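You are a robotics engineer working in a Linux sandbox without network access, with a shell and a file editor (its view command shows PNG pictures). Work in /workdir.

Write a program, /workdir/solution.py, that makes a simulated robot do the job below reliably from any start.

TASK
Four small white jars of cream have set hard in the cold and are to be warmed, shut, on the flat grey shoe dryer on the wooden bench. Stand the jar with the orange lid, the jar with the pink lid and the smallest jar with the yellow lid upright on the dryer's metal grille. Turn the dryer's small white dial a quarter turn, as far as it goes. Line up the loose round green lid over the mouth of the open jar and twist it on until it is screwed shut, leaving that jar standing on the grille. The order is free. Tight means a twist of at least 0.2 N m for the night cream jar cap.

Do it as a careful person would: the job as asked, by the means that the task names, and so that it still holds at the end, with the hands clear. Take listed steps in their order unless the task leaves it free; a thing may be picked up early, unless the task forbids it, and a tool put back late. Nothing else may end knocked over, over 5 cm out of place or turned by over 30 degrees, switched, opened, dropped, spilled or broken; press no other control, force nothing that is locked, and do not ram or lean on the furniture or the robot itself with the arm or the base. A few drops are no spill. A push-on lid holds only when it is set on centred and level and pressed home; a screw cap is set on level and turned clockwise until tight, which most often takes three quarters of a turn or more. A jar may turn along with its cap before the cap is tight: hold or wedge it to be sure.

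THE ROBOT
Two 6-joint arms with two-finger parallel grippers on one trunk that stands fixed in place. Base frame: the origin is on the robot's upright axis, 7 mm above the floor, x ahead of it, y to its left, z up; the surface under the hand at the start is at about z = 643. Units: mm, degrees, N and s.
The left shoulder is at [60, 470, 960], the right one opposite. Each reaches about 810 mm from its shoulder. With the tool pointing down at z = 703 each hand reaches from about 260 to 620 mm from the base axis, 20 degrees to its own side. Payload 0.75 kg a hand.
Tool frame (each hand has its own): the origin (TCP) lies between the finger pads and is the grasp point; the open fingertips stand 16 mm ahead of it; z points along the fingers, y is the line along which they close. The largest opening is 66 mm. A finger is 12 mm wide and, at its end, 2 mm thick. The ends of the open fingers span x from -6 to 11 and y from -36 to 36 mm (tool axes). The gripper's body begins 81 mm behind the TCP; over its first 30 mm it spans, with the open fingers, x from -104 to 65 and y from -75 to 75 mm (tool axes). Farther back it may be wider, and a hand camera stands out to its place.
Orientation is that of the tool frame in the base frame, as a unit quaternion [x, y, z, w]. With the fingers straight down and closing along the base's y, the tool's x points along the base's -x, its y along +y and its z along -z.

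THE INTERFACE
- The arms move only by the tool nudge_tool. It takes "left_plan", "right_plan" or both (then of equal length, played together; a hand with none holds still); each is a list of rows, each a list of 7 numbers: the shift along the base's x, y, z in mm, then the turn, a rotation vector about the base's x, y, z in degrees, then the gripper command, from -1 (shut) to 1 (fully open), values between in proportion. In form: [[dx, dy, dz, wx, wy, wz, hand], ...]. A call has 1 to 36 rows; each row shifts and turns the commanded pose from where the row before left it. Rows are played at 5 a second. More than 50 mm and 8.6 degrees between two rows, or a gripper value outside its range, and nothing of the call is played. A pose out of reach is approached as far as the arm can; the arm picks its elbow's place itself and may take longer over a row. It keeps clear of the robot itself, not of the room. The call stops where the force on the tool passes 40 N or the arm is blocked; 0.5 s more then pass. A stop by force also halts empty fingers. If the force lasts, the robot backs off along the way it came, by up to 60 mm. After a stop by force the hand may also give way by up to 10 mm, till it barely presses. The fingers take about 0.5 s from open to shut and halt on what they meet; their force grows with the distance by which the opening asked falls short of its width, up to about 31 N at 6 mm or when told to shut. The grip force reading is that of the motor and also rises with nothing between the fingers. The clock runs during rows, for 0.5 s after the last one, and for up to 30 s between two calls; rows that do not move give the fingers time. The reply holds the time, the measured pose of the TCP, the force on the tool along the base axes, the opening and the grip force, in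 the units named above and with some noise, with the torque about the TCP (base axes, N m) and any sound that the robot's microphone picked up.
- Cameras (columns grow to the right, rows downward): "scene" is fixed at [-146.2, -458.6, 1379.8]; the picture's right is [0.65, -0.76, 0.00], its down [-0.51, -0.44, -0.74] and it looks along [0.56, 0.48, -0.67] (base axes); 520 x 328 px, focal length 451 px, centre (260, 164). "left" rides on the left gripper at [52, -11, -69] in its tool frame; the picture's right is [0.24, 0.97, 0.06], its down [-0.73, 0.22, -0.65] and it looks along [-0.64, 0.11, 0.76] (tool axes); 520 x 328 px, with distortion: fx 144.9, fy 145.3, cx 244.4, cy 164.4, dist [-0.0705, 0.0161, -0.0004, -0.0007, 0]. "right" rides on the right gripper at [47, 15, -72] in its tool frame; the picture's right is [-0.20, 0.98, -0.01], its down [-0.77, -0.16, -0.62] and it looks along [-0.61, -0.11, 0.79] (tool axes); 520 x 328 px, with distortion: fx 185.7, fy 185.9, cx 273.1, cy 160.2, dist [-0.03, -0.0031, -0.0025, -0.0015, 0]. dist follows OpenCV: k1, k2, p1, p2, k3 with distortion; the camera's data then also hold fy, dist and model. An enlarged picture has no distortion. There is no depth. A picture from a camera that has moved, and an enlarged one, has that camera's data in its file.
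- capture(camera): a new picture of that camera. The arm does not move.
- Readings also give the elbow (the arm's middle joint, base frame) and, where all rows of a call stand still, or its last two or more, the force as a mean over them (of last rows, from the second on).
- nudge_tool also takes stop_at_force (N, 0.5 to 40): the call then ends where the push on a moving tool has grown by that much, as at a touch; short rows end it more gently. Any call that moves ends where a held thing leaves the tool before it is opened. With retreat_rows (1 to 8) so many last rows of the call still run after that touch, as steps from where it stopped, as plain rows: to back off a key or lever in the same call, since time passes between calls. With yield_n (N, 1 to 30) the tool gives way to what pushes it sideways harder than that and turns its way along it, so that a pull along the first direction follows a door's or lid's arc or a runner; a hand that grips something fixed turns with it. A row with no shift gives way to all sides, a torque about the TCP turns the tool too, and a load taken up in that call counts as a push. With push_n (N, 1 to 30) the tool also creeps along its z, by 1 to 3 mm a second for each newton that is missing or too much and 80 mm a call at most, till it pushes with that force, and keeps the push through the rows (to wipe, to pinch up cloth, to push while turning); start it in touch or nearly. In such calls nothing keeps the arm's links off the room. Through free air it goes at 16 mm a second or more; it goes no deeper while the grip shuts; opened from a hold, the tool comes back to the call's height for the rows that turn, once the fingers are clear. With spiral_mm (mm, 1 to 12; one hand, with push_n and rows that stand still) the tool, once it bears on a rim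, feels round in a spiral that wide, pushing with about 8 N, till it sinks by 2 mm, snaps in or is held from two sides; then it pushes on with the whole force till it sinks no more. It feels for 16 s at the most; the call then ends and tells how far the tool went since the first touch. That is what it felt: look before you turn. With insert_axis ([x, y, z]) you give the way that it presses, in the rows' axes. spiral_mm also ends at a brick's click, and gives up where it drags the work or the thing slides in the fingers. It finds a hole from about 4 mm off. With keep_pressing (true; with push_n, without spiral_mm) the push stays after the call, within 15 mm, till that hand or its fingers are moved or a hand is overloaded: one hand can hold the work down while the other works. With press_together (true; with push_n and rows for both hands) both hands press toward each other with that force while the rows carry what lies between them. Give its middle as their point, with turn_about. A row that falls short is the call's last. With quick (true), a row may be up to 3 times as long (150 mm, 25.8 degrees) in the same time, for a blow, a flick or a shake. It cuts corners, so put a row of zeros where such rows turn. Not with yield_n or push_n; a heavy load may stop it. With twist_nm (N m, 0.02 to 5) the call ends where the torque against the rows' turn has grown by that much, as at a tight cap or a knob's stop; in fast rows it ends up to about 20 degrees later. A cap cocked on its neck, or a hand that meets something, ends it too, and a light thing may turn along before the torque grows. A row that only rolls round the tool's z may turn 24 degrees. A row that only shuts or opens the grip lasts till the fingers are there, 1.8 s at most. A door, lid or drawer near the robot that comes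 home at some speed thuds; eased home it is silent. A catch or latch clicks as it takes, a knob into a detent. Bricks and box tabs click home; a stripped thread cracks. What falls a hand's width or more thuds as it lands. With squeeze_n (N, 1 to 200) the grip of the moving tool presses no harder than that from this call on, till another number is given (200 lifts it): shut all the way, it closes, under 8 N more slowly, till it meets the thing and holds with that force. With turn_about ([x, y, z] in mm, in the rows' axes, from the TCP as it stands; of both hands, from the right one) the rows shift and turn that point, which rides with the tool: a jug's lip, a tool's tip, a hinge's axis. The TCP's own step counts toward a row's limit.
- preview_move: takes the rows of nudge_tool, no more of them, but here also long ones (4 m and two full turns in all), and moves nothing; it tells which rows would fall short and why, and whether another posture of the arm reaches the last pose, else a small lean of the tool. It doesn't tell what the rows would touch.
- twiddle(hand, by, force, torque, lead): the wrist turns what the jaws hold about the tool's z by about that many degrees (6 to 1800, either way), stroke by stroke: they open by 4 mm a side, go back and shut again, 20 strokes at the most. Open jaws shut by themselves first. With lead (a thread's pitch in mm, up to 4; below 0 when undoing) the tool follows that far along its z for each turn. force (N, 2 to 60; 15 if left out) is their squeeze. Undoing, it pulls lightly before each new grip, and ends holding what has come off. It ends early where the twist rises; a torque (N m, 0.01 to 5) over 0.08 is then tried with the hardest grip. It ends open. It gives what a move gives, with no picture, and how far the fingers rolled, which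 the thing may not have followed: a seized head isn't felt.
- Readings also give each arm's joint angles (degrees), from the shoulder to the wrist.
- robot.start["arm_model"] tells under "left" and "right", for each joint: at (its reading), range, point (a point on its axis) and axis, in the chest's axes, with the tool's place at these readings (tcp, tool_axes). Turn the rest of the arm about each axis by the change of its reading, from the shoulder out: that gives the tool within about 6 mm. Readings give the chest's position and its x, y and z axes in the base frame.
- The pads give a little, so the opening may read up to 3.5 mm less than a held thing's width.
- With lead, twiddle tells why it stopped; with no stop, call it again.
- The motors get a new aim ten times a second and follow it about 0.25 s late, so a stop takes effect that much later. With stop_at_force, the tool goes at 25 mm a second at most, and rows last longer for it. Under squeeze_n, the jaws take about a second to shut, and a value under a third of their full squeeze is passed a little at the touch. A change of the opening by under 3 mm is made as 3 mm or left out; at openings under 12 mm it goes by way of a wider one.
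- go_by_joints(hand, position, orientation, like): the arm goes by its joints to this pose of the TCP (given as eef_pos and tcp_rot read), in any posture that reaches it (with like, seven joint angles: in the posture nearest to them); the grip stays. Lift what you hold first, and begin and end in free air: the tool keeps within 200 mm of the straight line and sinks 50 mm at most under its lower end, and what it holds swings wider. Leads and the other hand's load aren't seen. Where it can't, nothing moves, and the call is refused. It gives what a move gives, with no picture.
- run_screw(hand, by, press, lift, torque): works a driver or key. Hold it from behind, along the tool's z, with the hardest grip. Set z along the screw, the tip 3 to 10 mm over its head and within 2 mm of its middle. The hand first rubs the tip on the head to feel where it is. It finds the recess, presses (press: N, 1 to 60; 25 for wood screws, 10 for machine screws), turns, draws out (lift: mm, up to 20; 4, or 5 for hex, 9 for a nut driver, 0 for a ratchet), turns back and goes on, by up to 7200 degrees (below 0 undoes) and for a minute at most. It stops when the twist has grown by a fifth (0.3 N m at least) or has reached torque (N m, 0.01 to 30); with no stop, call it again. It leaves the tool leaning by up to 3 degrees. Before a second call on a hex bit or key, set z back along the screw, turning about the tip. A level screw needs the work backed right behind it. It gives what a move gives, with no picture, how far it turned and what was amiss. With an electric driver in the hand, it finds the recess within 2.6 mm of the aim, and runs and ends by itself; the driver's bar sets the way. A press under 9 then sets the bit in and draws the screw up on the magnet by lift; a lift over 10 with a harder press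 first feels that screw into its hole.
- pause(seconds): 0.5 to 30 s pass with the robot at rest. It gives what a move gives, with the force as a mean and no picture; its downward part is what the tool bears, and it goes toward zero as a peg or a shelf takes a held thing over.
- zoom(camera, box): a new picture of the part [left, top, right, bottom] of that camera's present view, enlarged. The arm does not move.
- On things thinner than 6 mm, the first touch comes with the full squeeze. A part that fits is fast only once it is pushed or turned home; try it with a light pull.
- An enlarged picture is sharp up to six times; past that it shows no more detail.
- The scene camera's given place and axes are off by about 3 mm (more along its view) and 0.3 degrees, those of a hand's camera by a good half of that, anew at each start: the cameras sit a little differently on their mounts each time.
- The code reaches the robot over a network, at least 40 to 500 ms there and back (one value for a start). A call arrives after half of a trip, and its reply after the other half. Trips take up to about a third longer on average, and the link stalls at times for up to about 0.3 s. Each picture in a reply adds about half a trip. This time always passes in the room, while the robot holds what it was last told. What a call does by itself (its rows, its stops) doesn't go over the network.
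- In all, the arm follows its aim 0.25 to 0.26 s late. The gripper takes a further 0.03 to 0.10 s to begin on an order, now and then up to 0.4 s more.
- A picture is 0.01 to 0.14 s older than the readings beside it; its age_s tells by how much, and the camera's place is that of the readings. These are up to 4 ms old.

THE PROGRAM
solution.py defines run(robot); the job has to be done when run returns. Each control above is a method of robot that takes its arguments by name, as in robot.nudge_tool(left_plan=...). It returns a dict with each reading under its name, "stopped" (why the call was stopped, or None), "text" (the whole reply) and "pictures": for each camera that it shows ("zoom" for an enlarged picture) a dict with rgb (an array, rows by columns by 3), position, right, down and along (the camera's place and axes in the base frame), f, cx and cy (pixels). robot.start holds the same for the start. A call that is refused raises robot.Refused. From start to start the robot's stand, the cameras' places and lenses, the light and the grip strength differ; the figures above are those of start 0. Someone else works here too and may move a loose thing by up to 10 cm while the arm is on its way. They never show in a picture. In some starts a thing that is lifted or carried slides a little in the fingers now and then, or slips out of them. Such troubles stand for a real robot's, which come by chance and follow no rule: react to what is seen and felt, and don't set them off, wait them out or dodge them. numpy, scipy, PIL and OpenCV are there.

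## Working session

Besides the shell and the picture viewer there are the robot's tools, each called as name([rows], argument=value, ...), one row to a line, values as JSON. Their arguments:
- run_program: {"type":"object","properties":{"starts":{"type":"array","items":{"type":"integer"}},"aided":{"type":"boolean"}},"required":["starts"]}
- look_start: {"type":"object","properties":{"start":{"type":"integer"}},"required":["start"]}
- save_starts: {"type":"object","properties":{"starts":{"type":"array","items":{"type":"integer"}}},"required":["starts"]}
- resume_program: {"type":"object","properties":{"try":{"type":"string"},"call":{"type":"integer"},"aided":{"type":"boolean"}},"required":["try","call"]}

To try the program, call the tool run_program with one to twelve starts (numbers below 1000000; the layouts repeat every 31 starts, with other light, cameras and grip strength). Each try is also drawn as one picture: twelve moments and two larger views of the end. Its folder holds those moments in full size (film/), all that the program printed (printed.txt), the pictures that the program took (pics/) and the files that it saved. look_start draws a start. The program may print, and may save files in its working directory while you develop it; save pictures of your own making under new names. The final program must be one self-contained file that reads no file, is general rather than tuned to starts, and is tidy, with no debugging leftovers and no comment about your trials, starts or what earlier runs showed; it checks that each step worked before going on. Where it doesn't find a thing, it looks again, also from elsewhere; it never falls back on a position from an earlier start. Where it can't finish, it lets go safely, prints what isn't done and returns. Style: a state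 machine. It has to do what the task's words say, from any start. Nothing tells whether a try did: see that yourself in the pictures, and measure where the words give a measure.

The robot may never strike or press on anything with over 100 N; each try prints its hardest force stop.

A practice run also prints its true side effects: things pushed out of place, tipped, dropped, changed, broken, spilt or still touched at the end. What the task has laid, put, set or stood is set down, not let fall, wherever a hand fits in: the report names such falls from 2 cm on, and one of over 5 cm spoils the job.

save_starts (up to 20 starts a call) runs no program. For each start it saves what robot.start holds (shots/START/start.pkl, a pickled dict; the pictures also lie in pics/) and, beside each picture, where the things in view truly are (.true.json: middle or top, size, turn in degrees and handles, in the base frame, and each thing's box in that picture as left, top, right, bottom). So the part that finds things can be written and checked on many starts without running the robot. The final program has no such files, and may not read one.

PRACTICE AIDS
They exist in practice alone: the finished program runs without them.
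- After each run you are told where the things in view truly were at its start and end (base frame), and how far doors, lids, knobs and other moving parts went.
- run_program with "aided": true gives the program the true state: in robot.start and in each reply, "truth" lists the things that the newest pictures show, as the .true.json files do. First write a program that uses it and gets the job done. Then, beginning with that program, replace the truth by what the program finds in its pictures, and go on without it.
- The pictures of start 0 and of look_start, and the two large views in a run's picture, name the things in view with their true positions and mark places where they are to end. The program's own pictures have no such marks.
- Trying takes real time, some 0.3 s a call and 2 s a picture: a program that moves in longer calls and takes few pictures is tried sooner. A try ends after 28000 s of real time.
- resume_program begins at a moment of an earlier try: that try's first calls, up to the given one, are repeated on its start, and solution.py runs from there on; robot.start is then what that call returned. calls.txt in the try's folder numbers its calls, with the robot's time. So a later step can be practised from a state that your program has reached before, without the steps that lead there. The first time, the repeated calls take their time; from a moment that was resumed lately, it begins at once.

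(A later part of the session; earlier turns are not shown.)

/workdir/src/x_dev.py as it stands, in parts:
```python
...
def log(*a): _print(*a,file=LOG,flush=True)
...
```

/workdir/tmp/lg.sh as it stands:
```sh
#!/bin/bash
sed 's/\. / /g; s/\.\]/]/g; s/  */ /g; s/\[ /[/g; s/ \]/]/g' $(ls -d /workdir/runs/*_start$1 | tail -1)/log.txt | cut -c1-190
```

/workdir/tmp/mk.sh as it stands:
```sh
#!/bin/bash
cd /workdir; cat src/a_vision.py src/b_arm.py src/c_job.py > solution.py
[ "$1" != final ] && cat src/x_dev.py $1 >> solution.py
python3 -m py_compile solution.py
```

```bash
cd /workdir && bash tmp/lg.sh 1 | grep -A42 "== SET_LID" | grep "hook\|bear\|load" | cut -c1-120; for s in 1 3 10 36; do echo $s; bash tmp/lg.sh $s | grep "stroke \|turned\|weak\|FAILED\|failed\|MOVED\|STOP" | grep -v "^>>" | cut -c1-110; done
```

```text
 load [4.7 0 5.7] [-0.4 -0.2 -57] w 54.5 err [2.9 -1 -0.2]
 hook miss [-0.2 -0.5 -1.6] F [-9 -14 4] jar [-5 -102] cap [-4 -104 63] t22 rel 267
 hook miss [-0.1 0.5 0.5] F [-11 -15 4] jar [-7 -101] cap [-7 -103 62] t15 rel 268
 hook miss [-0 0.1 -0.9] F [-12 -16 4] jar [-7 -101] cap [-8 -101 57] t8 rel 269
 hook miss [0.2 0.4 0.8] F [-13 -18 4] jar [-10 -99] cap [-9 -100 56] t3 rel 269
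 hook miss [0.1 1.5 1] F [-14 -18 6] jar [-9 -101] cap [-9 -101 54] t0 rel 269
 bear 6 [-8 -102 50] F [-2 -4 7] tw -0.01 jar [-9 -101] cap [-9 -101 54] t0 rel 269
 bear 10 [-8 -102 50] F [-7 -9 8] tw 0.02 jar [-9 -101] cap [-9 -101 54] t0 rel 269
 load [4.5 0.2 5.3] [-0.4 -0.2 -57] w 54.5 err [0.9 -0.8 -0.2]
 bear 12 [-9 -103 49] F [-7 -8 11] tw 0.02 jar [-10 -103] cap [-9 -102 54] t0 rel 294
 bear 12 [-9 -104 49] F [11 14 15] tw 0.04 jar [-9 -103] cap [-9 -103 54] t1 rel 322
 bear 12 [-9 -104 49] F [3 2 8] tw 0.08 jar [-9 -104] cap [-9 -104 54] t1 rel 351
 bear 12 [-9 -105 48] F [-4 -6 10] tw 0.05 jar [-9 -105] cap [-9 -105 53] t1 rel 18
 bear 12 [-9 -106 48] F [-5 -8 13] tw 0.02 jar [-10 -106] cap [-10 -105 53] t0 rel 47
 bear 12 [-10 -105 47] F [4 3 13] tw 0.10 jar [-11 -104] cap [-11 -104 53] t0 rel 75
 bear 12 [-12 -106 47] F [1 -1 11] tw 0.08 jar [-14 -105] cap [-14 -105 52] t0 rel 100
 bear 12 [-15 -105 47] F [5 7 11] tw 0.11 jar [-16 -105] cap [-16 -104 52] t1 rel 125
 bear 0 [-14 -105 47] F [-3 -5 3] tw 0.00 jar [-16 -104] cap [-16 -104 52] t1 rel 125
 bear 10 [-14 -105 57] F [2 2 9] tw 0.03 jar [-16 -104] cap [-16 -104 52] t0 rel 125
 bear 20 [-14 -105 57] F [8 10 13] tw -0.04 [-0.1 0.1 0.2] jar [-16 -104] cap [-16 -104 52] t0 rel 125
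 bear 28 [-14 -105 57] F [1 -0 21] tw -0.04 [-0.1 0.1 -0.1] jar [-16 -104] cap [-16 -104 52] t0 rel 125
 bear 30 [-14 -105 57] F [10 13 27] tw 0.01 [-0 0 -0.3] jar [-16 -104] cap [-16 -104 52] t0 rel 136
 bear 30 [-14 -106 57] F [8 8 27] tw 0.04 [0 -0.2 -0.1] jar [-15 -104] cap [-15 -104 52] t0 rel 147
 bear 30 [-13 -107 57] F [6 6 27] tw 0.14 [-0.1 -0.1 -0.1] jar [-15 -104] cap [-15 -104 52] t0 rel 158
1
 turned jar [-16 -104] cap [-16 -104 52] t1 rel 125
 STOP call 115 stopped in row 5 (right hand): the force on the tool passed its limit at 40 N (the readings are
 stroke 0.01 0.04 0.14 jar [-14 -105] cap [-14 -105 52] t0 rel 165
 stroke 0.32 0.27 0.26 0.32 0.24 jar [-16 -109] cap [-16 -109 52] t0 rel 169
 stroke 0.26 0.34 0.27 0.36 jar [-15 -112] cap [-15 -112 52] t0 rel 170
 stroke 0.22 0.26 0.31 0.26 0.27 jar [-14 -116] cap [-14 -116 52] t0 rel 169
3
 turned jar [-90 -95] cap [-90 -95 52] t0 rel 128
 stroke 0.17 0.33 0.37 0.41 0.43 jar [-89 -97] cap [-89 -97 52] t0 rel 158
 stroke 0.26 0.46 0.40 0.41 0.37 0.34 jar [-90 -102] cap [-90 -102 52] t0 rel 159
 stroke 0.35 0.45 0.42 0.42 jar [-87 -106] cap [-87 -106 52] t0 rel 159
 weak spot 0.24
 weak spot 0.22
 weak spot 0.21
 weak spot 0.22
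10
 turned jar [-11 -100] cap [-11 -100 52] t1 rel 94
 stroke 0.15 0.26 0.30 0.41 0.46 0.47 jar [-15 -104] cap [-15 -104 51] t0 rel 134
 stroke 0.35 0.46 0.42 0.47 0.40 0.37 0.34 jar [-19 -107] cap [-19 -107 51] t0 rel 134
36
 turned jar [-89 -99] cap [-89 -99 53] t0 rel 88
 stroke 0.19 0.17 0.03 0.16 0.23 0.40 jar [-91 -102] cap [-91 -102 52] t0 rel 146
 stroke 0.18 0.35 0.40 0.38 0.26 0.41 0.29 jar [-95 -105] cap [-95 -105 52] t0 rel 149
 weak spot 0.39
```

```bash
cd /workdir && bash tmp/mk.sh; cat > tmp/sm.sh <<'E'
#!/bin/bash
# anomalies of a run
for d in /workdir/runs/$1_*; do echo "# $(basename $d) $(grep 'turned\|stroke ' $d/log.txt | grep -o 'rel [0-9]*' | cut -c5- | tr '\n' ' ')"; grep "weak\|FAILED\|failed\|MOVED\|STOP\|^>>" $d/log.txt | grep -v "lid takes\|dial stands at 9\|dial stands at 89\|stroke ends" | tr -s ' ' | cut -c1-${2:-130} | head -${3:-8}; done
E
```

```text
(no output)
```

run_program(starts=[33,35,38,39,40,42,43,45,46,47,48,50], aided=true)

```text
start 33: the program ran to its end; ended at 442 s after 353 calls; force stops 3, the hardest at 40 N; side effects: none; picture: runs/029_start33/film.png
truly, at the start (base frame, mm): chest rub jar middle [361.0, -437.0, 668.0], turned -160.0 degrees; shoe dryer grille top [480.0, -119.0, 692.0], turned -89.0 degrees; lip balm jar middle [481.0, -418.0, 657.0], turned -178.0 degrees; face cream jar middle [358.0, 75.0, 667.0], turned -175.0 degrees; shoe dryer dial middle [374.0, -307.0, 741.0], turned to 0.0 degrees (shut 0.0, open 90.0); night cream jar middle [384.0, -41.0, 719.0], turned -179.0 degrees; face cream jar cap middle [358.0, 75.0, 689.0], turned -175.0 degrees; chest rub jar cap middle [361.0, -437.0, 691.0], turned -160.0 degrees; night cream jar cap middle [387.0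, -211.0, 698.0], turned -179.0 degrees; shoe polisher switch middle [399.0, -591.0, 732.0], slid to -0.0 (shut 0.0, open 12.0); lip balm jar cap middle [481.0, -418.0, 669.0], turned -178.0 degrees; shoe dryer plug middle [709.0, -394.0, 842.0], turned -89.0 degrees; shoe dryer middle [481.0, -154.0, 687.0], turned -89.0 degrees; shoe polisher middle [478.0, -690.0, 742.0], turned -89.0 degrees; shoe dryer cord middle [684.0, -379.0, 698.0]; polisher brush middle [479.0, -764.0, 777.0], turned to 0.0 degrees (shut 0.0, open 360.0)
truly, at the end (base frame, mm): chest rub jar middle [457.0, -179.0, 718.0], turned -132.0 degrees; shoe dryer grille top [480.0, -119.0, 692.0], turned -89.0 degrees; lip balm jar middle [539.0, -218.0, 707.0], turned -78.0 degrees; face cream jar middle [472.0, -21.0, 717.0], turned -123.0 degrees; shoe dryer dial middle [374.0, -307.0, 741.0], turned to 90.0 degrees (shut 0.0, open 90.0); night cream jar middle [369.0, -49.0, 719.0], turned 16.0 degrees; shoe polisher switch middle [399.0, -591.0, 732.0], slid to -0.0 (shut 0.0, open 12.0); shoe polisher middle [478.0, -690.0, 742.0], turned -89.0 degrees; polisher brush middle [479.0, -764.0, 777.0], turned to 0.0 degrees (shut 0.0, open 360.0); chest rub jar cap middle [457.0, -179.0, 741.0], turned -132.0 degrees; shoe dryer plug middle [709.0, -394.0, 842.0], turned -89.0 degrees; lip balm jar cap middle [539.0, -218.0, 719.0], turned -78.0 degrees
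truly, parts that move: shoe dryer dial turns from 0 (shut) to 90 (open) degrees: 0 at the start, 0 to 90 on the way, 90 at the end; shoe polisher switch slides from 0 (shut) to 12 (open) mm: -0 at the start, -0 to -0 on the way, -0 at the end; polisher brush turns from 0 (shut) to 360 (open) degrees: 0 at the start, 0 to 0 on the way, 0 at the end
a stroke ends early: stopped in row 4 (right hand): the force on the tool passed its limit at 40 N (the readings are from after the stop); the commanded pose is now the measured one
a stroke ends early: stopped in row 4 (right hand): the force on the tool passed its limit at 40 N (the readings are from after the stop); the commanded pose is now the measured one
a stroke ends early: stopped in row 2 (right hand): the force on the tool passed its limit at 40 N (the readings are from after the stop); the commanded pose is now the measured one
the lid takes a twist of 0.24 N m
the dial stands at 90 degrees

start 35: the program ran to its end; ended at 461 s after 384 calls; force stops 2, the hardest at 40 N; side effects: none; picture: runs/029_start35/film.png
truly, at the start (base frame, mm): chest rub jar middle [343.0, -392.0, 669.0], turned -166.0 degrees; shoe dryer grille top [476.0, -107.0, 694.0], turned -93.0 degrees; lip balm jar middle [432.0, -407.0, 658.0], turned -169.0 degrees; face cream jar middle [362.0, 90.0, 668.0], turned 160.0 degrees; shoe dryer dial middle [356.0, -286.0, 743.0], turned to 0.0 degrees (shut 0.0, open 90.0); night cream jar middle [385.0, -22.0, 721.0], turned 177.0 degrees; chest rub jar cap middle [343.0, -392.0, 692.0], turned -166.0 degrees; night cream jar cap middle [376.0, -192.0, 700.0], turned 177.0 degrees; face cream jar cap middle [362.0, 90.0, 690.0], turned 160.0 degrees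; lip balm jar cap middle [432.0, -407.0, 670.0], turned -169.0 degrees; shoe polisher switch middle [359.0, -571.0, 734.0], slid to -0.0 (shut 0.0, open 12.0); shoe dryer plug middle [684.0, -399.0, 844.0], turned -93.0 degrees; shoe dryer middle [474.0, -142.0, 689.0], turned -93.0 degrees; shoe polisher middle [430.0, -675.0, 744.0], turned -93.0 degrees; shoe dryer cord middle [660.0, -382.0, 700.0]; rubber duck middle [619.0, 73.0, 681.0], turned -159.0 degrees
truly, at the end (base frame, mm): chest rub jar middle [448.0, -164.0, 719.0], turned 157.0 degrees; shoe dryer grille top [476.0, -107.0, 694.0], turned -93.0 degrees; lip balm jar middle [364.0, -201.0, 708.0], turned -118.0 degrees; face cream jar middle [456.0, -6.0, 718.0], turned -150.0 degrees; shoe dryer dial middle [356.0, -286.0, 743.0], turned to 90.0 degrees (shut 0.0, open 90.0); night cream jar middle [359.0, -31.0, 721.0], turned -38.0 degrees; lip balm jar cap middle [364.0, -201.0, 720.0], turned -118.0 degrees; chest rub jar cap middle [448.0, -164.0, 742.0], turned 157.0 degrees; night cream jar cap middle [359.0, -31.0, 745.0], turned 165.0 degrees; shoe polisher switch middle [359.0, -571.0, 734.0], slid to -0.0 (shut 0.0, open 12.0); shoe dryer middle [474.0, -142.0, 689.0], turned -93.0 degrees
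truly, parts that move: shoe dryer dial turns from 0 (shut) to 90 (open) degrees: 0 at the start, 0 to 90 on the way, 90 at the end; shoe polisher switch slides from 0 (shut) to 12 (open) mm: -0 at the start, -0 to -0 on the way, -0 at the end
a stroke ends early: stopped in row 5 (right hand): the force on the tool passed its limit at 40 N (the readings are from after the stop); the commanded pose is now the measured one
a stroke ends early: stopped in row 4 (right hand): the force on the tool passed its limit at 40 N (the readings are from after the stop); the commanded pose is now the measured one
the lid takes a twist of 0.45 N m
the dial stands at 90 degrees

start 38: the program ran to its end; ended at 455 s after 398 calls; force stops 1, the hardest at 40 N; side effects: none; picture: runs/029_start38/film.png
truly, at the start (base frame, mm): chest rub jar middle [487.0, -513.0, 684.0], turned -179.0 degrees; shoe dryer grille top [624.0, -213.0, 709.0], turned -91.0 degrees; lip balm jar middle [609.0, -526.0, 673.0], turned -175.0 degrees; face cream jar middle [524.0, -18.0, 683.0], turned -165.0 degrees; shoe dryer dial middle [511.0, -396.0, 758.0], turned to 0.0 degrees (shut 0.0, open 90.0); night cream jar middle [530.0, -132.0, 736.0], turned 179.0 degrees; face cream jar cap middle [524.0, -18.0, 705.0], turned -165.0 degrees; night cream jar cap middle [528.0, -302.0, 715.0], turned 179.0 degrees; chest rub jar cap middle [487.0, -513.0, 707.0], turned -179.0 degrees; shoe dryer middle [624.0, -248.0, 704.0], turned -91.0 degrees; lip balm jar cap middle [609.0, -526.0, 685.0], turned -175.0 degrees
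truly, at the end (base frame, mm): chest rub jar middle [561.0, -251.0, 734.0], turned -149.0 degrees; shoe dryer grille top [624.0, -213.0, 709.0], turned -91.0 degrees; lip balm jar middle [639.0, -293.0, 723.0], turned -161.0 degrees; face cream jar middle [622.0, -170.0, 733.0], turned 166.0 degrees; shoe dryer dial middle [511.0, -396.0, 758.0], turned to 90.0 degrees (shut 0.0, open 90.0); night cream jar middle [519.0, -132.0, 736.0], turned 15.0 degrees; chest rub jar cap middle [561.0, -251.0, 757.0], turned -149.0 degrees
truly, parts that move: shoe dryer dial turns from 0 (shut) to 90 (open) degrees: 0 at the start, 0 to 90 on the way, 90 at the end
a stroke ends early: stopped in row 5 (right hand): the force on the tool passed its limit at 40 N (the readings are from after the stop); the commanded pose is now the measured one
the lid takes a twist of 0.32 N m
the dial stands at 89 degrees

start 39: the program ran to its end; ended at 444 s after 361 calls; force stops 1, the hardest at 40 N; side effects: none; picture: runs/029_start39/film.png
truly, at the start (base frame, mm): chest rub jar middle [320.0, -597.0, 682.0], turned 137.0 degrees; shoe dryer grille top [615.0, -439.0, 707.0], turned -130.0 degrees; lip balm jar middle [405.0, -664.0, 671.0], turned 156.0 degrees; face cream jar middle [656.0, -218.0, 681.0], turned 138.0 degrees; shoe dryer dial middle [412.0, -511.0, 756.0], turned to 0.0 degrees (shut 0.0, open 90.0); night cream jar middle [593.0, -316.0, 734.0], turned 140.0 degrees; night cream jar cap middle [484.0, -447.0, 713.0], turned 140.0 degrees; chest rub jar cap middle [320.0, -597.0, 705.0], turned 137.0 degrees; lip balm jar cap middle [405.0, -664.0, 683.0], turned 156.0 degrees; shoe dryer middle [593.0, -466.0, 702.0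], turned -130.0 degrees; shoe polisher switch middle [244.0, -742.0, 747.0], slid to -0.0 (shut 0.0, open 12.0); shoe polisher middle [240.0, -868.0, 757.0], turned -130.0 degrees; shoe dryer plug middle [608.0, -797.0, 857.0], turned -130.0 degrees; face cream jar cap middle [656.0, -218.0, 703.0], turned 138.0 degrees; shoe dryer cord middle [599.0, -769.0, 713.0]
truly, at the end (base frame, mm): chest rub jar middle [555.0, -467.0, 732.0], turned 163.0 degrees; shoe dryer grille top [615.0, -439.0, 707.0], turned -130.0 degrees; lip balm jar middle [594.0, -551.0, 721.0], turned -153.0 degrees; face cream jar middle [649.0, -388.0, 731.0], turned 133.0 degrees; shoe dryer dial middle [412.0, -511.0, 756.0], turned to 90.0 degrees (shut 0.0, open 90.0); night cream jar middle [579.0, -303.0, 734.0], turned -59.0 degrees; chest rub jar cap middle [555.0, -467.0, 755.0], turned 163.0 degrees; shoe polisher switch middle [244.0, -742.0, 747.0], slid to -0.0 (shut 0.0, open 12.0); lip balm jar cap middle [594.0, -551.0, 733.0], turned -153.0 degrees; night cream jar cap middle [579.0, -303.0, 758.0], turned 149.0 degrees; shoe dryer middle [592.0, -466.0, 702.0], turned -130.0 degrees; face cream jar cap middle [649.0, -388.0, 753.0], turned 133.0 degrees; shoe polisher middle [240.0, -868.0, 757.0], turned -130.0 degrees
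truly, parts that move: shoe dryer dial turns from 0 (shut) to 90 (open) degrees: 0 at the start, 0 to 90 on the way, 90 at the end; shoe polisher switch slides from 0 (shut) to 12 (open) mm: -0 at the start, -0 to -0 on the way, -0 at the end; polisher brush turns from 0 (shut) to 360 (open) degrees: 0 at the start, 0 to 0 on the way, 0 at the end
a stroke ends early: stopped in row 2 (right hand): the force on the tool passed its limit at 40 N (the readings are from after the stop); the commanded pose is now the measured one
the lid takes a twist of 0.33 N m
the dial stands at 90 degrees

start 40: the program ran to its end; ended at 387 s after 307 calls; force stops 0; side effects: none; picture: runs/029_start40/film.png
truly, at the start (base frame, mm): chest rub jar middle [442.0, -549.0, 677.0], turned -175.0 degrees; shoe dryer grille top [575.0, -263.0, 702.0], turned -93.0 degrees; lip balm jar middle [535.0, -567.0, 666.0], turned 165.0 degrees; face cream jar middle [475.0, -62.0, 676.0], turned 174.0 degrees; shoe dryer dial middle [454.0, -441.0, 751.0], turned to 0.0 degrees (shut 0.0, open 90.0); night cream jar middle [485.0, -177.0, 729.0], turned 177.0 degrees; night cream jar cap middle [474.0, -347.0, 708.0], turned 177.0 degrees; face cream jar cap middle [475.0, -62.0, 699.0], turned 174.0 degrees; chest rub jar cap middle [442.0, -549.0, 701.0], turned -175.0 degrees; shoe dryer middle [572.0, -298.0, 697.0], turned -93.0 degrees; lip balm jar cap middle [535.0, -567.0, 679.0], turned 165.0 degrees
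truly, at the end (base frame, mm): chest rub jar middle [545.0, -320.0, 727.0], turned -96.0 degrees; shoe dryer grille top [575.0, -263.0, 702.0], turned -93.0 degrees; lip balm jar middle [552.0, -221.0, 716.0], turned -166.0 degrees; face cream jar middle [468.0, -276.0, 726.0], turned -55.0 degrees; shoe dryer dial middle [454.0, -441.0, 751.0], turned to 90.0 degrees (shut 0.0, open 90.0); night cream jar middle [473.0, -168.0, 729.0], turned 18.0 degrees; face cream jar cap middle [468.0, -276.0, 749.0], turned -55.0 degrees; chest rub jar cap middle [545.0, -320.0, 751.0], turned -96.0 degrees; night cream jar cap middle [473.0, -168.0, 754.0], turned -142.0 degrees; shoe dryer middle [573.0, -298.0, 697.0], turned -93.0 degrees; lip balm jar cap middle [552.0, -221.0, 729.0], turned -166.0 degrees
truly, parts that move: shoe dryer dial turns from 0 (shut) to 90 (open) degrees: 0 at the start, 0 to 90 on the way, 90 at the end; polisher brush turns from 0 (shut) to 360 (open) degrees: 0 at the start, 0 to 0 on the way, 0 at the end
the lid takes a twist of 0.33 N m
the dial stands at 90 degrees

start 42: the program ran to its end; ended at 692 s after 526 calls; force stops 1, the hardest at 40 N; side effects: none; picture: runs/029_start42/film.png
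truly, at the start (base frame, mm): chest rub jar middle [519.0, -533.0, 680.0], turned 161.0 degrees; shoe dryer grille top [651.0, -234.0, 705.0], turned -89.0 degrees; lip balm jar middle [646.0, -546.0, 669.0], turned 174.0 degrees; face cream jar middle [533.0, -39.0, 679.0], turned -174.0 degrees; shoe dryer dial middle [544.0, -421.0, 754.0], turned to 0.0 degrees (shut 0.0, open 90.0); night cream jar middle [555.0, -156.0, 732.0], turned -179.0 degrees; face cream jar cap middle [533.0, -39.0, 701.0], turned -174.0 degrees; chest rub jar cap middle [519.0, -533.0, 703.0], turned 161.0 degrees; night cream jar cap middle [558.0, -326.0, 711.0], turned -179.0 degrees; lip balm jar cap middle [646.0, -546.0, 681.0], turned 174.0 degrees; shoe dryer middle [652.0, -269.0, 700.0], turned -89.0 degrees
truly, at the end (base frame, mm): chest rub jar middle [569.0, -314.0, 730.0], turned -174.0 degrees; shoe dryer grille top [651.0, -234.0, 705.0], turned -89.0 degrees; lip balm jar middle [631.0, -233.0, 719.0], turned -146.0 degrees; face cream jar middle [672.0, -316.0, 729.0], turned 137.0 degrees; shoe dryer dial middle [544.0, -421.0, 754.0], turned to 90.0 degrees (shut 0.0, open 90.0); night cream jar middle [567.0, -153.0, 732.0], turned -55.0 degrees; chest rub jar cap middle [569.0, -314.0, 753.0], turned -174.0 degrees; shoe polisher switch middle [567.0, -705.0, 745.0], slid to -0.0 (shut 0.0, open 12.0)
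truly, parts that move: shoe dryer dial turns from 0 (shut) to 90 (open) degrees: 0 at the start, 0 to 90 on the way, 90 at the end; shoe polisher switch slides from 0 (shut) to 12 (open) mm: -0 at the start, -0 to -0 on the way, -0 at the end
a stroke ends early: stopped in row 3 (right hand): the force on the tool passed its limit at 40 N (the readings are from after the stop); the commanded pose is now the measured one
TIGHTEN: the lid is not surely tight
the lid takes a twist of 0.33 N m
the dial stands at 90 degrees

start 43: the program ran to its end; ended at 332 s after 282 calls; force stops 1, the hardest at 40 N; side effects: none; picture: runs/029_start43/film.png
truly, at the start (base frame, mm): chest rub jar middle [300.0, -523.0, 682.0], turned 126.0 degrees; shoe dryer grille top [575.0, -371.0, 706.0], turned -129.0 degrees; lip balm jar middle [385.0, -593.0, 671.0], turned 132.0 degrees; face cream jar middle [617.0, -156.0, 681.0], turned 137.0 degrees; shoe dryer dial middle [373.0, -445.0, 755.0], turned to 0.0 degrees (shut 0.0, open 90.0); night cream jar middle [552.0, -249.0, 733.0], turned 141.0 degrees; chest rub jar cap middle [300.0, -523.0, 705.0], turned 126.0 degrees; night cream jar cap middle [444.0, -381.0, 712.0], turned 141.0 degrees; lip balm jar cap middle [385.0, -593.0, 683.0], turned 132.0 degrees; shoe polisher switch middle [207.0, -677.0, 746.0], slid to -0.0 (shut 0.0, open 12.0); shoe dryer middle [553.0, -398.0, 701.0], turned -129.0 degrees; shoe polisher middle [203.0, -803.0, 756.0], turned -129.0 degrees; shoe dryer plug middle [571.0, -729.0, 856.0], turned -129.0 degrees; shoe dryer cord middle [562.0, -701.0, 712.0]; face cream jar cap middle [617.0, -156.0, 703.0], turned 137.0 degrees; polisher brush middle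 [156.0, -861.0, 791.0], turned to -0.0 degrees (shut 0.0, open 360.0)
truly, at the end (base frame, mm): chest rub jar middle [516.0, -401.0, 732.0], turned 98.0 degrees; shoe dryer grille top [575.0, -371.0, 706.0], turned -129.0 degrees; lip balm jar middle [611.0, -449.0, 721.0], turned 105.0 degrees; face cream jar middle [610.0, -321.0, 731.0], turned 130.0 degrees; shoe dryer dial middle [373.0, -445.0, 755.0], turned to 90.0 degrees (shut 0.0, open 90.0); night cream jar middle [541.0, -237.0, 733.0], turned -3.0 degrees; chest rub jar cap middle [516.0, -401.0, 755.0], turned 98.0 degrees; shoe polisher switch middle [207.0, -677.0, 746.0], slid to -0.0 (shut 0.0, open 12.0); shoe polisher middle [203.0, -803.0, 756.0], turned -129.0 degrees; shoe dryer middle [553.0, -398.0, 701.0], turned -129.0 degrees; shoe dryer plug middle [571.0, -729.0, 856.0], turned -129.0 degrees; night cream jar cap middle [541.0, -237.0, 758.0], turned -160.0 degrees; lip balm jar cap middle [611.0, -449.0, 733.0], turned 105.0 degrees; face cream jar cap middle [610.0, -321.0, 753.0], turned 130.0 degrees
truly, parts that move: shoe dryer dial turns from 0 (shut) to 90 (open) degrees: 0 at the start, 0 to 90 on the way, 90 at the end; shoe polisher switch slides from 0 (shut) to 12 (open) mm: -0 at the start, -0 to -0 on the way, -0 at the end; polisher brush turns from 0 (shut) to 360 (open) degrees: -0 at the start, -0 to -0 on the way, -0 at the end
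a stroke ends early: stopped in row 5 (right hand): the force on the tool passed its limit at 40 N (the readings are from after the stop); the commanded pose is now the measured one
the lid takes a twist of 0.35 N m
the dial stands at 90 degrees

start 45: the program ran to its end; ended at 467 s after 362 calls; force stops 2, the hardest at 40 N; side effects: none; picture: runs/029_start45/film.png
truly, at the start (base frame, mm): chest rub jar middle [366.0, -383.0, 674.0], turned -173.0 degrees; shoe dryer grille top [450.0, -81.0, 698.0], turned -84.0 degrees; lip balm jar middle [477.0, -388.0, 663.0], turned -171.0 degrees; face cream jar middle [317.0, 100.0, 673.0], turned -175.0 degrees; shoe dryer dial middle [361.0, -277.0, 748.0], turned to 0.0 degrees (shut 0.0, open 90.0); night cream jar middle [346.0, -12.0, 725.0], turned -174.0 degrees; chest rub jar cap middle [366.0, -383.0, 697.0], turned -173.0 degrees; face cream jar cap middle [317.0, 100.0, 695.0], turned -175.0 degrees; shoe polisher switch middle [411.0, -558.0, 738.0], slid to -0.0 (shut 0.0, open 12.0); lip balm jar cap middle [477.0, -388.0, 675.0], turned -171.0 degrees; night cream jar cap middle [365.0, -181.0, 704.0], turned -174.0 degrees; shoe polisher middle [499.0, -649.0, 748.0], turned -84.0 degrees; shoe dryer plug middle [703.0, -334.0, 848.0], turned -84.0 degrees; shoe dryer middle [454.0, -115.0, 693.0], turned -84.0 degrees; rubber duck middle [582.0, 121.0, 686.0], turned -174.0 degrees; shoe dryer cord middle [676.0, -321.0, 704.0]
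truly, at the end (base frame, mm): chest rub jar middle [431.0, -144.0, 724.0], turned 152.0 degrees; shoe dryer grille top [450.0, -81.0, 698.0], turned -84.0 degrees; lip balm jar middle [518.0, -172.0, 713.0], turned -68.0 degrees; face cream jar middle [433.0, 17.0, 723.0], turned -129.0 degrees; shoe dryer dial middle [361.0, -277.0, 748.0], turned to 90.0 degrees (shut 0.0, open 90.0); night cream jar middle [337.0, -14.0, 725.0], turned 23.0 degrees; water heater thermostat middle [144.0, 711.0, 1093.0], turned to 180.0 degrees (shut 0.0, open 270.0); shoe polisher switch middle [411.0, -558.0, 738.0], slid to -0.0 (shut 0.0, open 12.0); chest rub jar cap middle [431.0, -144.0, 747.0], turned 152.0 degrees; lip balm jar cap middle [518.0, -172.0, 725.0], turned -68.0 degrees; shoe polisher middle [499.0, -649.0, 748.0], turned -84.0 degrees; night cream jar cap middle [337.0, -14.0, 750.0], turned -131.0 degrees; shoe dryer middle [454.0, -115.0, 693.0], turned -84.0 degrees
truly, parts that move: shoe dryer dial turns from 0 (shut) to 90 (open) degrees: 0 at the start, 0 to 90 on the way, 90 at the end; shoe polisher switch slides from 0 (shut) to 12 (open) mm: -0 at the start, -0 to -0 on the way, -0 at the end; polisher brush turns from 0 (shut) to 360 (open) degrees: 0 at the start, 0 to 0 on the way, 0 at the end; water heater thermostat turns from 0 (shut) to 270 (open) degrees: 180 at the start, 180 to 180 on the way, 180 at the end
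a stroke ends early: stopped in row 3 (right hand): the force on the tool passed its limit at 40 N (the readings are from after the stop); the commanded pose is now the measured one
a stroke ends early: stopped in row 5 (right hand): the force on the tool passed its limit at 40 N (the readings are from after the stop); the commanded pose is now the measured one
the lid takes a twist of 0.29 N m
the dial stands at 89 degrees

start 46: the program ran to its end; ended at 354 s after 275 calls; force stops 0; side effects: none; picture: runs/029_start46/film.png
truly, at the start (base frame, mm): chest rub jar middle [423.0, -624.0, 678.0], turned -171.0 degrees; shoe dryer grille top [581.0, -349.0, 702.0], turned -96.0 degrees; face cream jar middle [485.0, -144.0, 677.0], turned 166.0 degrees; shoe dryer dial middle [453.0, -521.0, 752.0], turned to 0.0 degrees (shut 0.0, open 90.0); night cream jar middle [495.0, -259.0, 729.0], turned 174.0 degrees; face cream jar cap middle [485.0, -144.0, 699.0], turned 166.0 degrees; shoe polisher switch middle [442.0, -807.0, 742.0], slid to -0.0 (shut 0.0, open 12.0); chest rub jar cap middle [423.0, -624.0, 701.0], turned -171.0 degrees; shoe polisher middle [508.0, -914.0, 752.0], turned -96.0 degrees; polisher brush middle [501.0, -988.0, 787.0], turned to 0.0 degrees (shut 0.0, open 360.0)
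truly, at the end (base frame, mm): chest rub jar middle [552.0, -405.0, 728.0], turned -100.0 degrees; shoe dryer grille top [581.0, -349.0, 702.0], turned -96.0 degrees; lip balm jar middle [582.0, -307.0, 717.0], turned -113.0 degrees; face cream jar middle [474.0, -357.0, 727.0], turned 115.0 degrees; shoe dryer dial middle [453.0, -521.0, 752.0], turned to 90.0 degrees (shut 0.0, open 90.0); night cream jar middle [488.0, -251.0, 729.0], turned 27.0 degrees; face cream jar cap middle [474.0, -357.0, 749.0], turned 115.0 degrees; chest rub jar cap middle [552.0, -405.0, 751.0], turned -100.0 degrees; night cream jar cap middle [488.0, -251.0, 754.0], turned -113.0 degrees; lip balm jar cap middle [582.0, -307.0, 729.0], turned -113.0 degrees; shoe dryer middle [578.0, -383.0, 697.0], turned -96.0 degrees; shoe polisher switch middle [442.0, -807.0, 742.0], slid to -0.0 (shut 0.0, open 12.0)
truly, parts that move: shoe dryer dial turns from 0 (shut) to 90 (open) degrees: 0 at the start, 0 to 90 on the way, 90 at the end; shoe polisher switch slides from 0 (shut) to 12 (open) mm: -0 at the start, -0 to -0 on the way, -0 at the end; polisher brush turns from 0 (shut) to 360 (open) degrees: 0 at the start, 0 to 0 on the way, 0 at the end
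the lid takes a twist of 0.22 N m
the dial stands at 91 degrees

start 47: the program ran to its end; ended at 1047 s after 880 calls; force stops 5, the hardest at 40 N; side effects: jar on the floor; jar was pushed out of place; picture: runs/029_start47/film.png
truly, at the start (base frame, mm): chest rub jar middle [278.0, -695.0, 685.0], turned 138.0 degrees; shoe dryer grille top [598.0, -598.0, 710.0], turned -139.0 degrees; lip balm jar middle [350.0, -776.0, 674.0], turned 149.0 degrees; face cream jar middle [672.0, -392.0, 684.0], turned 119.0 degrees; shoe dryer dial middle [386.0, -637.0, 759.0], turned to 0.0 degrees (shut 0.0, open 90.0); night cream jar middle [596.0, -474.0, 737.0], turned 131.0 degrees; night cream jar cap middle [468.0, -586.0, 716.0], turned 131.0 degrees; chest rub jar cap middle [278.0, -695.0, 708.0], turned 138.0 degrees
truly, at the end (base frame, mm): chest rub jar middle [539.0, -619.0, 735.0], turned 166.0 degrees; shoe dryer grille top [598.0, -598.0, 710.0], turned -139.0 degrees; lip balm jar middle [584.0, -522.0, 724.0], turned -170.0 degrees; face cream jar middle [671.0, -560.0, 734.0], turned 74.0 degrees; shoe dryer dial middle [386.0, -637.0, 759.0], turned to 90.0 degrees (shut 0.0, open 90.0); chest rub jar cap middle [539.0, -619.0, 758.0], turned 166.0 degrees; lip balm jar cap middle [584.0, -522.0, 736.0], turned -170.0 degrees; shoe dryer middle [572.0, -621.0, 705.0], turned -139.0 degrees; shoe polisher switch middle [184.0, -838.0, 750.0], slid to -0.0 (shut 0.0, open 12.0)
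truly, parts that move: shoe dryer dial turns from 0 (shut) to 90 (open) degrees: 0 at the start, 0 to 90 on the way, 90 at the end; shoe polisher switch slides from 0 (shut) to 12 (open) mm: -0 at the start, -0 to -0 on the way, -0 at the end; polisher brush turns from 0 (shut) to 360 (open) degrees: -0 at the start, -0 to -0 on the way, -0 at the end
a stroke ends early: stopped in row 5 (right hand): the force on the tool passed its limit at 40 N (the readings are from after the stop); the commanded pose is now the measured one
a stroke ends early: stopped in row 5 (right hand): the force on the tool passed its limit at 40 N (the readings are from after the stop); the commanded pose is now the measured one
a stroke ends early: stopped in row 5 (right hand): the force on the tool passed its limit at 40 N (the readings are from after the stop); the commanded pose is now the measured one
TIGHTEN: the lid is not surely tight
a stroke ends early: stopped in row 2 (right hand): the force on the tool passed its limit at 40 N (the readings are from after the stop); the commanded pose is now the measured one
a stroke ends early: stopped in row 4 (right hand): the force on the tool passed its limit at 40 N (the readings are from after the stop); the commanded pose is now the measured one
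TIGHTEN: the jar with the green lid is not to be seen
the dial stands at 90 degrees
BRING_NEAR: the green lid is not to be seen
BRING_NEAR: the green lid is not to be seen
BRING_NEAR: the green lid is not to be seen
Not done: screw the green lid on tight

start 48: the program ran to its end; ended at 362 s after 277 calls; force stops 2, the hardest at 44 N; side effects: water heater dial was changed; picture: runs/029_start48/film.png
truly, at the start (base frame, mm): chest rub jar middle [446.0, -604.0, 677.0], turned 170.0 degrees; shoe dryer grille top [570.0, -291.0, 701.0], turned -87.0 degrees; lip balm jar middle [577.0, -592.0, 666.0], turned -175.0 degrees; face cream jar middle [459.0, -104.0, 676.0], turned -180.0 degrees; shoe dryer dial middle [468.0, -481.0, 751.0], turned to 0.0 degrees (shut 0.0, open 90.0); night cream jar middle [472.0, -215.0, 728.0], turned -177.0 degrees; night cream jar cap middle [479.0, -385.0, 708.0], turned -177.0 degrees; face cream jar cap middle [459.0, -104.0, 698.0], turned -180.0 degrees; chest rub jar cap middle [446.0, -604.0, 700.0], turned 170.0 degrees; shoe dryer middle [572.0, -326.0, 696.0], turned -87.0 degrees; lip balm jar cap middle [577.0, -592.0, 678.0], turned -175.0 degrees
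truly, at the end (base frame, mm): chest rub jar middle [551.0, -350.0, 727.0], turned -157.0 degrees; shoe dryer grille top [570.0, -291.0, 701.0], turned -88.0 degrees; lip balm jar middle [563.0, -250.0, 716.0], turned -137.0 degrees; face cream jar middle [468.0, -315.0, 726.0], turned 127.0 degrees; shoe dryer dial middle [468.0, -480.0, 751.0], turned to 90.0 degrees (shut 0.0, open 90.0); night cream jar middle [470.0, -209.0, 728.0], turned 51.0 degrees; face cream jar cap middle [468.0, -315.0, 748.0], turned 127.0 degrees; chest rub jar cap middle [551.0, -350.0, 750.0], turned -157.0 degrees; night cream jar cap middle [470.0, -209.0, 753.0], turned -153.0 degrees; shoe dryer middle [571.0, -326.0, 696.0], turned -88.0 degrees; lip balm jar cap middle [563.0, -250.0, 728.0], turned -137.0 degrees
truly, parts that move: shoe dryer dial turns from 0 (shut) to 90 (open) degrees: 0 at the start, 0 to 90 on the way, 90 at the end
SURVEY: stopped in row 4 (left hand): the force on the tool passed its limit at 40 N (the readings are from after the stop); the commanded pose is now the measured one
SURVEY: stopped in row 3 (left hand): the force on the tool passed its limit at 44 N (the readings are from after the stop); the commanded pose is now the measured one
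the lid takes a twist of 0.37 N m
the dial stands at 89 degrees

start 50: the program ran to its end; ended at 527 s after 422 calls; force stops 2, the hardest at 40 N; side effects: none; picture: runs/029_start50/film.png
truly, at the start (base frame, mm): chest rub jar middle [441.0, -565.0, 679.0], turned -173.0 degrees; shoe dryer grille top [600.0, -266.0, 703.0], turned -96.0 degrees; lip balm jar middle [544.0, -568.0, 668.0], turned 157.0 degrees; face cream jar middle [513.0, -64.0, 678.0], turned 179.0 degrees; shoe dryer dial middle [472.0, -439.0, 753.0], turned to 0.0 degrees (shut 0.0, open 90.0); night cream jar middle [514.0, -177.0, 730.0], turned 174.0 degrees; chest rub jar cap middle [441.0, -565.0, 702.0], turned -173.0 degrees; face cream jar cap middle [513.0, -64.0, 700.0], turned 179.0 degrees; night cream jar cap middle [497.0, -346.0, 709.0], turned 174.0 degrees; lip balm jar cap middle [544.0, -568.0, 680.0], turned 157.0 degrees; shoe dryer middle [597.0, -301.0, 698.0], turned -96.0 degrees; shoe polisher middle [527.0, -832.0, 753.0], turned -96.0 degrees
truly, at the end (base frame, mm): chest rub jar middle [571.0, -323.0, 729.0], turned -143.0 degrees; lip balm jar middle [494.0, -274.0, 718.0], turned 172.0 degrees; face cream jar middle [579.0, -223.0, 728.0], turned 133.0 degrees; shoe dryer dial middle [472.0, -439.0, 753.0], turned to 90.0 degrees (shut 0.0, open 90.0); night cream jar middle [487.0, -180.0, 730.0], turned -20.0 degrees; lip balm jar cap middle [494.0, -274.0, 730.0], turned 172.0 degrees; chest rub jar cap middle [571.0, -323.0, 752.0], turned -143.0 degrees; night cream jar cap middle [487.0, -180.0, 755.0], turned -178.0 degrees
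truly, parts that move: shoe dryer dial turns from 0 (shut) to 90 (open) degrees: 0 at the start, 0 to 90 on the way, 90 at the end; polisher brush turns from 0 (shut) to 360 (open) degrees: -0 at the start, -0 to -0 on the way, -0 at the end
a stroke ends early: stopped in row 3 (right hand): the force on the tool passed its limit at 40 N (the readings are from after the stop); the commanded pose is now the measured one
a stroke ends early: stopped in row 5 (right hand): the force on the tool passed its limit at 40 N (the readings are from after the stop); the commanded pose is now the measured one
the lid takes a twist of 0.31 N m
the dial stands at 90 degrees
```

```bash
cd /workdir && bash tmp/sm.sh 029
```

```text
# 029_start33 109 141 147 151 151 152 153 
 STOP call 78 stopped in row 4 (right hand): the force on the tool passed its limit at 40 N (the readings are from after the stop)
 STOP call 97 stopped in row 4 (right hand): the force on the tool passed its limit at 40 N (the readings are from after the stop)
 STOP call 119 stopped in row 2 (right hand): the force on the tool passed its limit at 40 N (the readings are from after the stop
# 029_start35 132 147 153 154 154 157 157 157 
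 STOP call 83 stopped in row 5 (right hand): the force on the tool passed its limit at 40 N (the readings are from after the stop)
 STOP call 112 stopped in row 4 (right hand): the force on the tool passed its limit at 40 N (the readings are from after the stop
# 029_start38 159 179 179 179 180 181 
 STOP call 129 stopped in row 5 (right hand): the force on the tool passed its limit at 40 N (the readings are from after the stop
# 029_start39 116 140 149 151 152 152 152 
 STOP call 79 stopped in row 2 (right hand): the force on the tool passed its limit at 40 N (the readings are from after the stop)
# 029_start40 126 159 159 159 160 
# 029_start42 162 176 191 191 192 193 193 193 194 193 
 fit_mount failed
 fit_mount failed
 STOP call 123 stopped in row 3 (right hand): the force on the tool passed its limit at 40 N (the readings are from after the stop
>> TIGHTEN: the lid is not surely tight
# 029_start43 121 152 156 157 
 STOP call 112 stopped in row 5 (right hand): the force on the tool passed its limit at 40 N (the readings are from after the stop
# 029_start45 127 152 152 153 153 154 
 STOP call 93 stopped in row 3 (right hand): the force on the tool passed its limit at 40 N (the readings are from after the stop)
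 STOP call 146 stopped in row 5 (right hand): the force on the tool passed its limit at 40 N (the readings are from after the stop
# 029_start46 105 138 141 141 
# 029_start47 143 162 167 169 171 171 173 173 173 173 173 173 174 174 174 174 2 
 STOP call 83 stopped in row 5 (right hand): the force on the tool passed its limit at 40 N (the readings are from after the stop)
 STOP call 110 stopped in row 5 (right hand): the force on the tool passed its limit at 40 N (the readings are from after the stop
 STOP call 138 stopped in row 5 (right hand): the force on the tool passed its limit at 40 N (the readings are from after the stop
>> TIGHTEN: the lid is not surely tight
 STOP call 441 stopped in row 2 (right hand): the force on the tool passed its limit at 40 N (the readings are from after the stop
 STOP call 494 stopped in row 4 (right hand): the force on the tool passed its limit at 40 N (the readings are from after the stop
 MOVED night cream jar [ -52. -168. 23.] to [ 102. -49. -676.] tilt 0 call 528
 weak spot 0.11
# 029_start48 173 202 203 
 STOP call 5 stopped in row 4 (left hand): the force on the tool passed its limit at 40 N (the readings are from after the stop); 
>> SURVEY: stopped in row 4 (left hand): the force on the tool passed its limit at 40 N (the readings are from after the stop); th
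 STOP call 7 stopped in row 3 (left hand): the force on the tool passed its limit at 44 N (the readings are from after the stop); 
>> SURVEY: stopped in row 3 (left hand): the force on the tool passed its limit at 44 N (the readings are from after the stop); th
 fit_mount failed
 fit_mount failed
# 029_start50 124 140 156 156 158 158 158 158 
 STOP call 109 stopped in row 3 (right hand): the force on the tool passed its limit at 40 N (the readings are from after the stop
 STOP call 198 stopped in row 5 (right hand): the force on the tool passed its limit at 40 N (the readings are from after the stop
```

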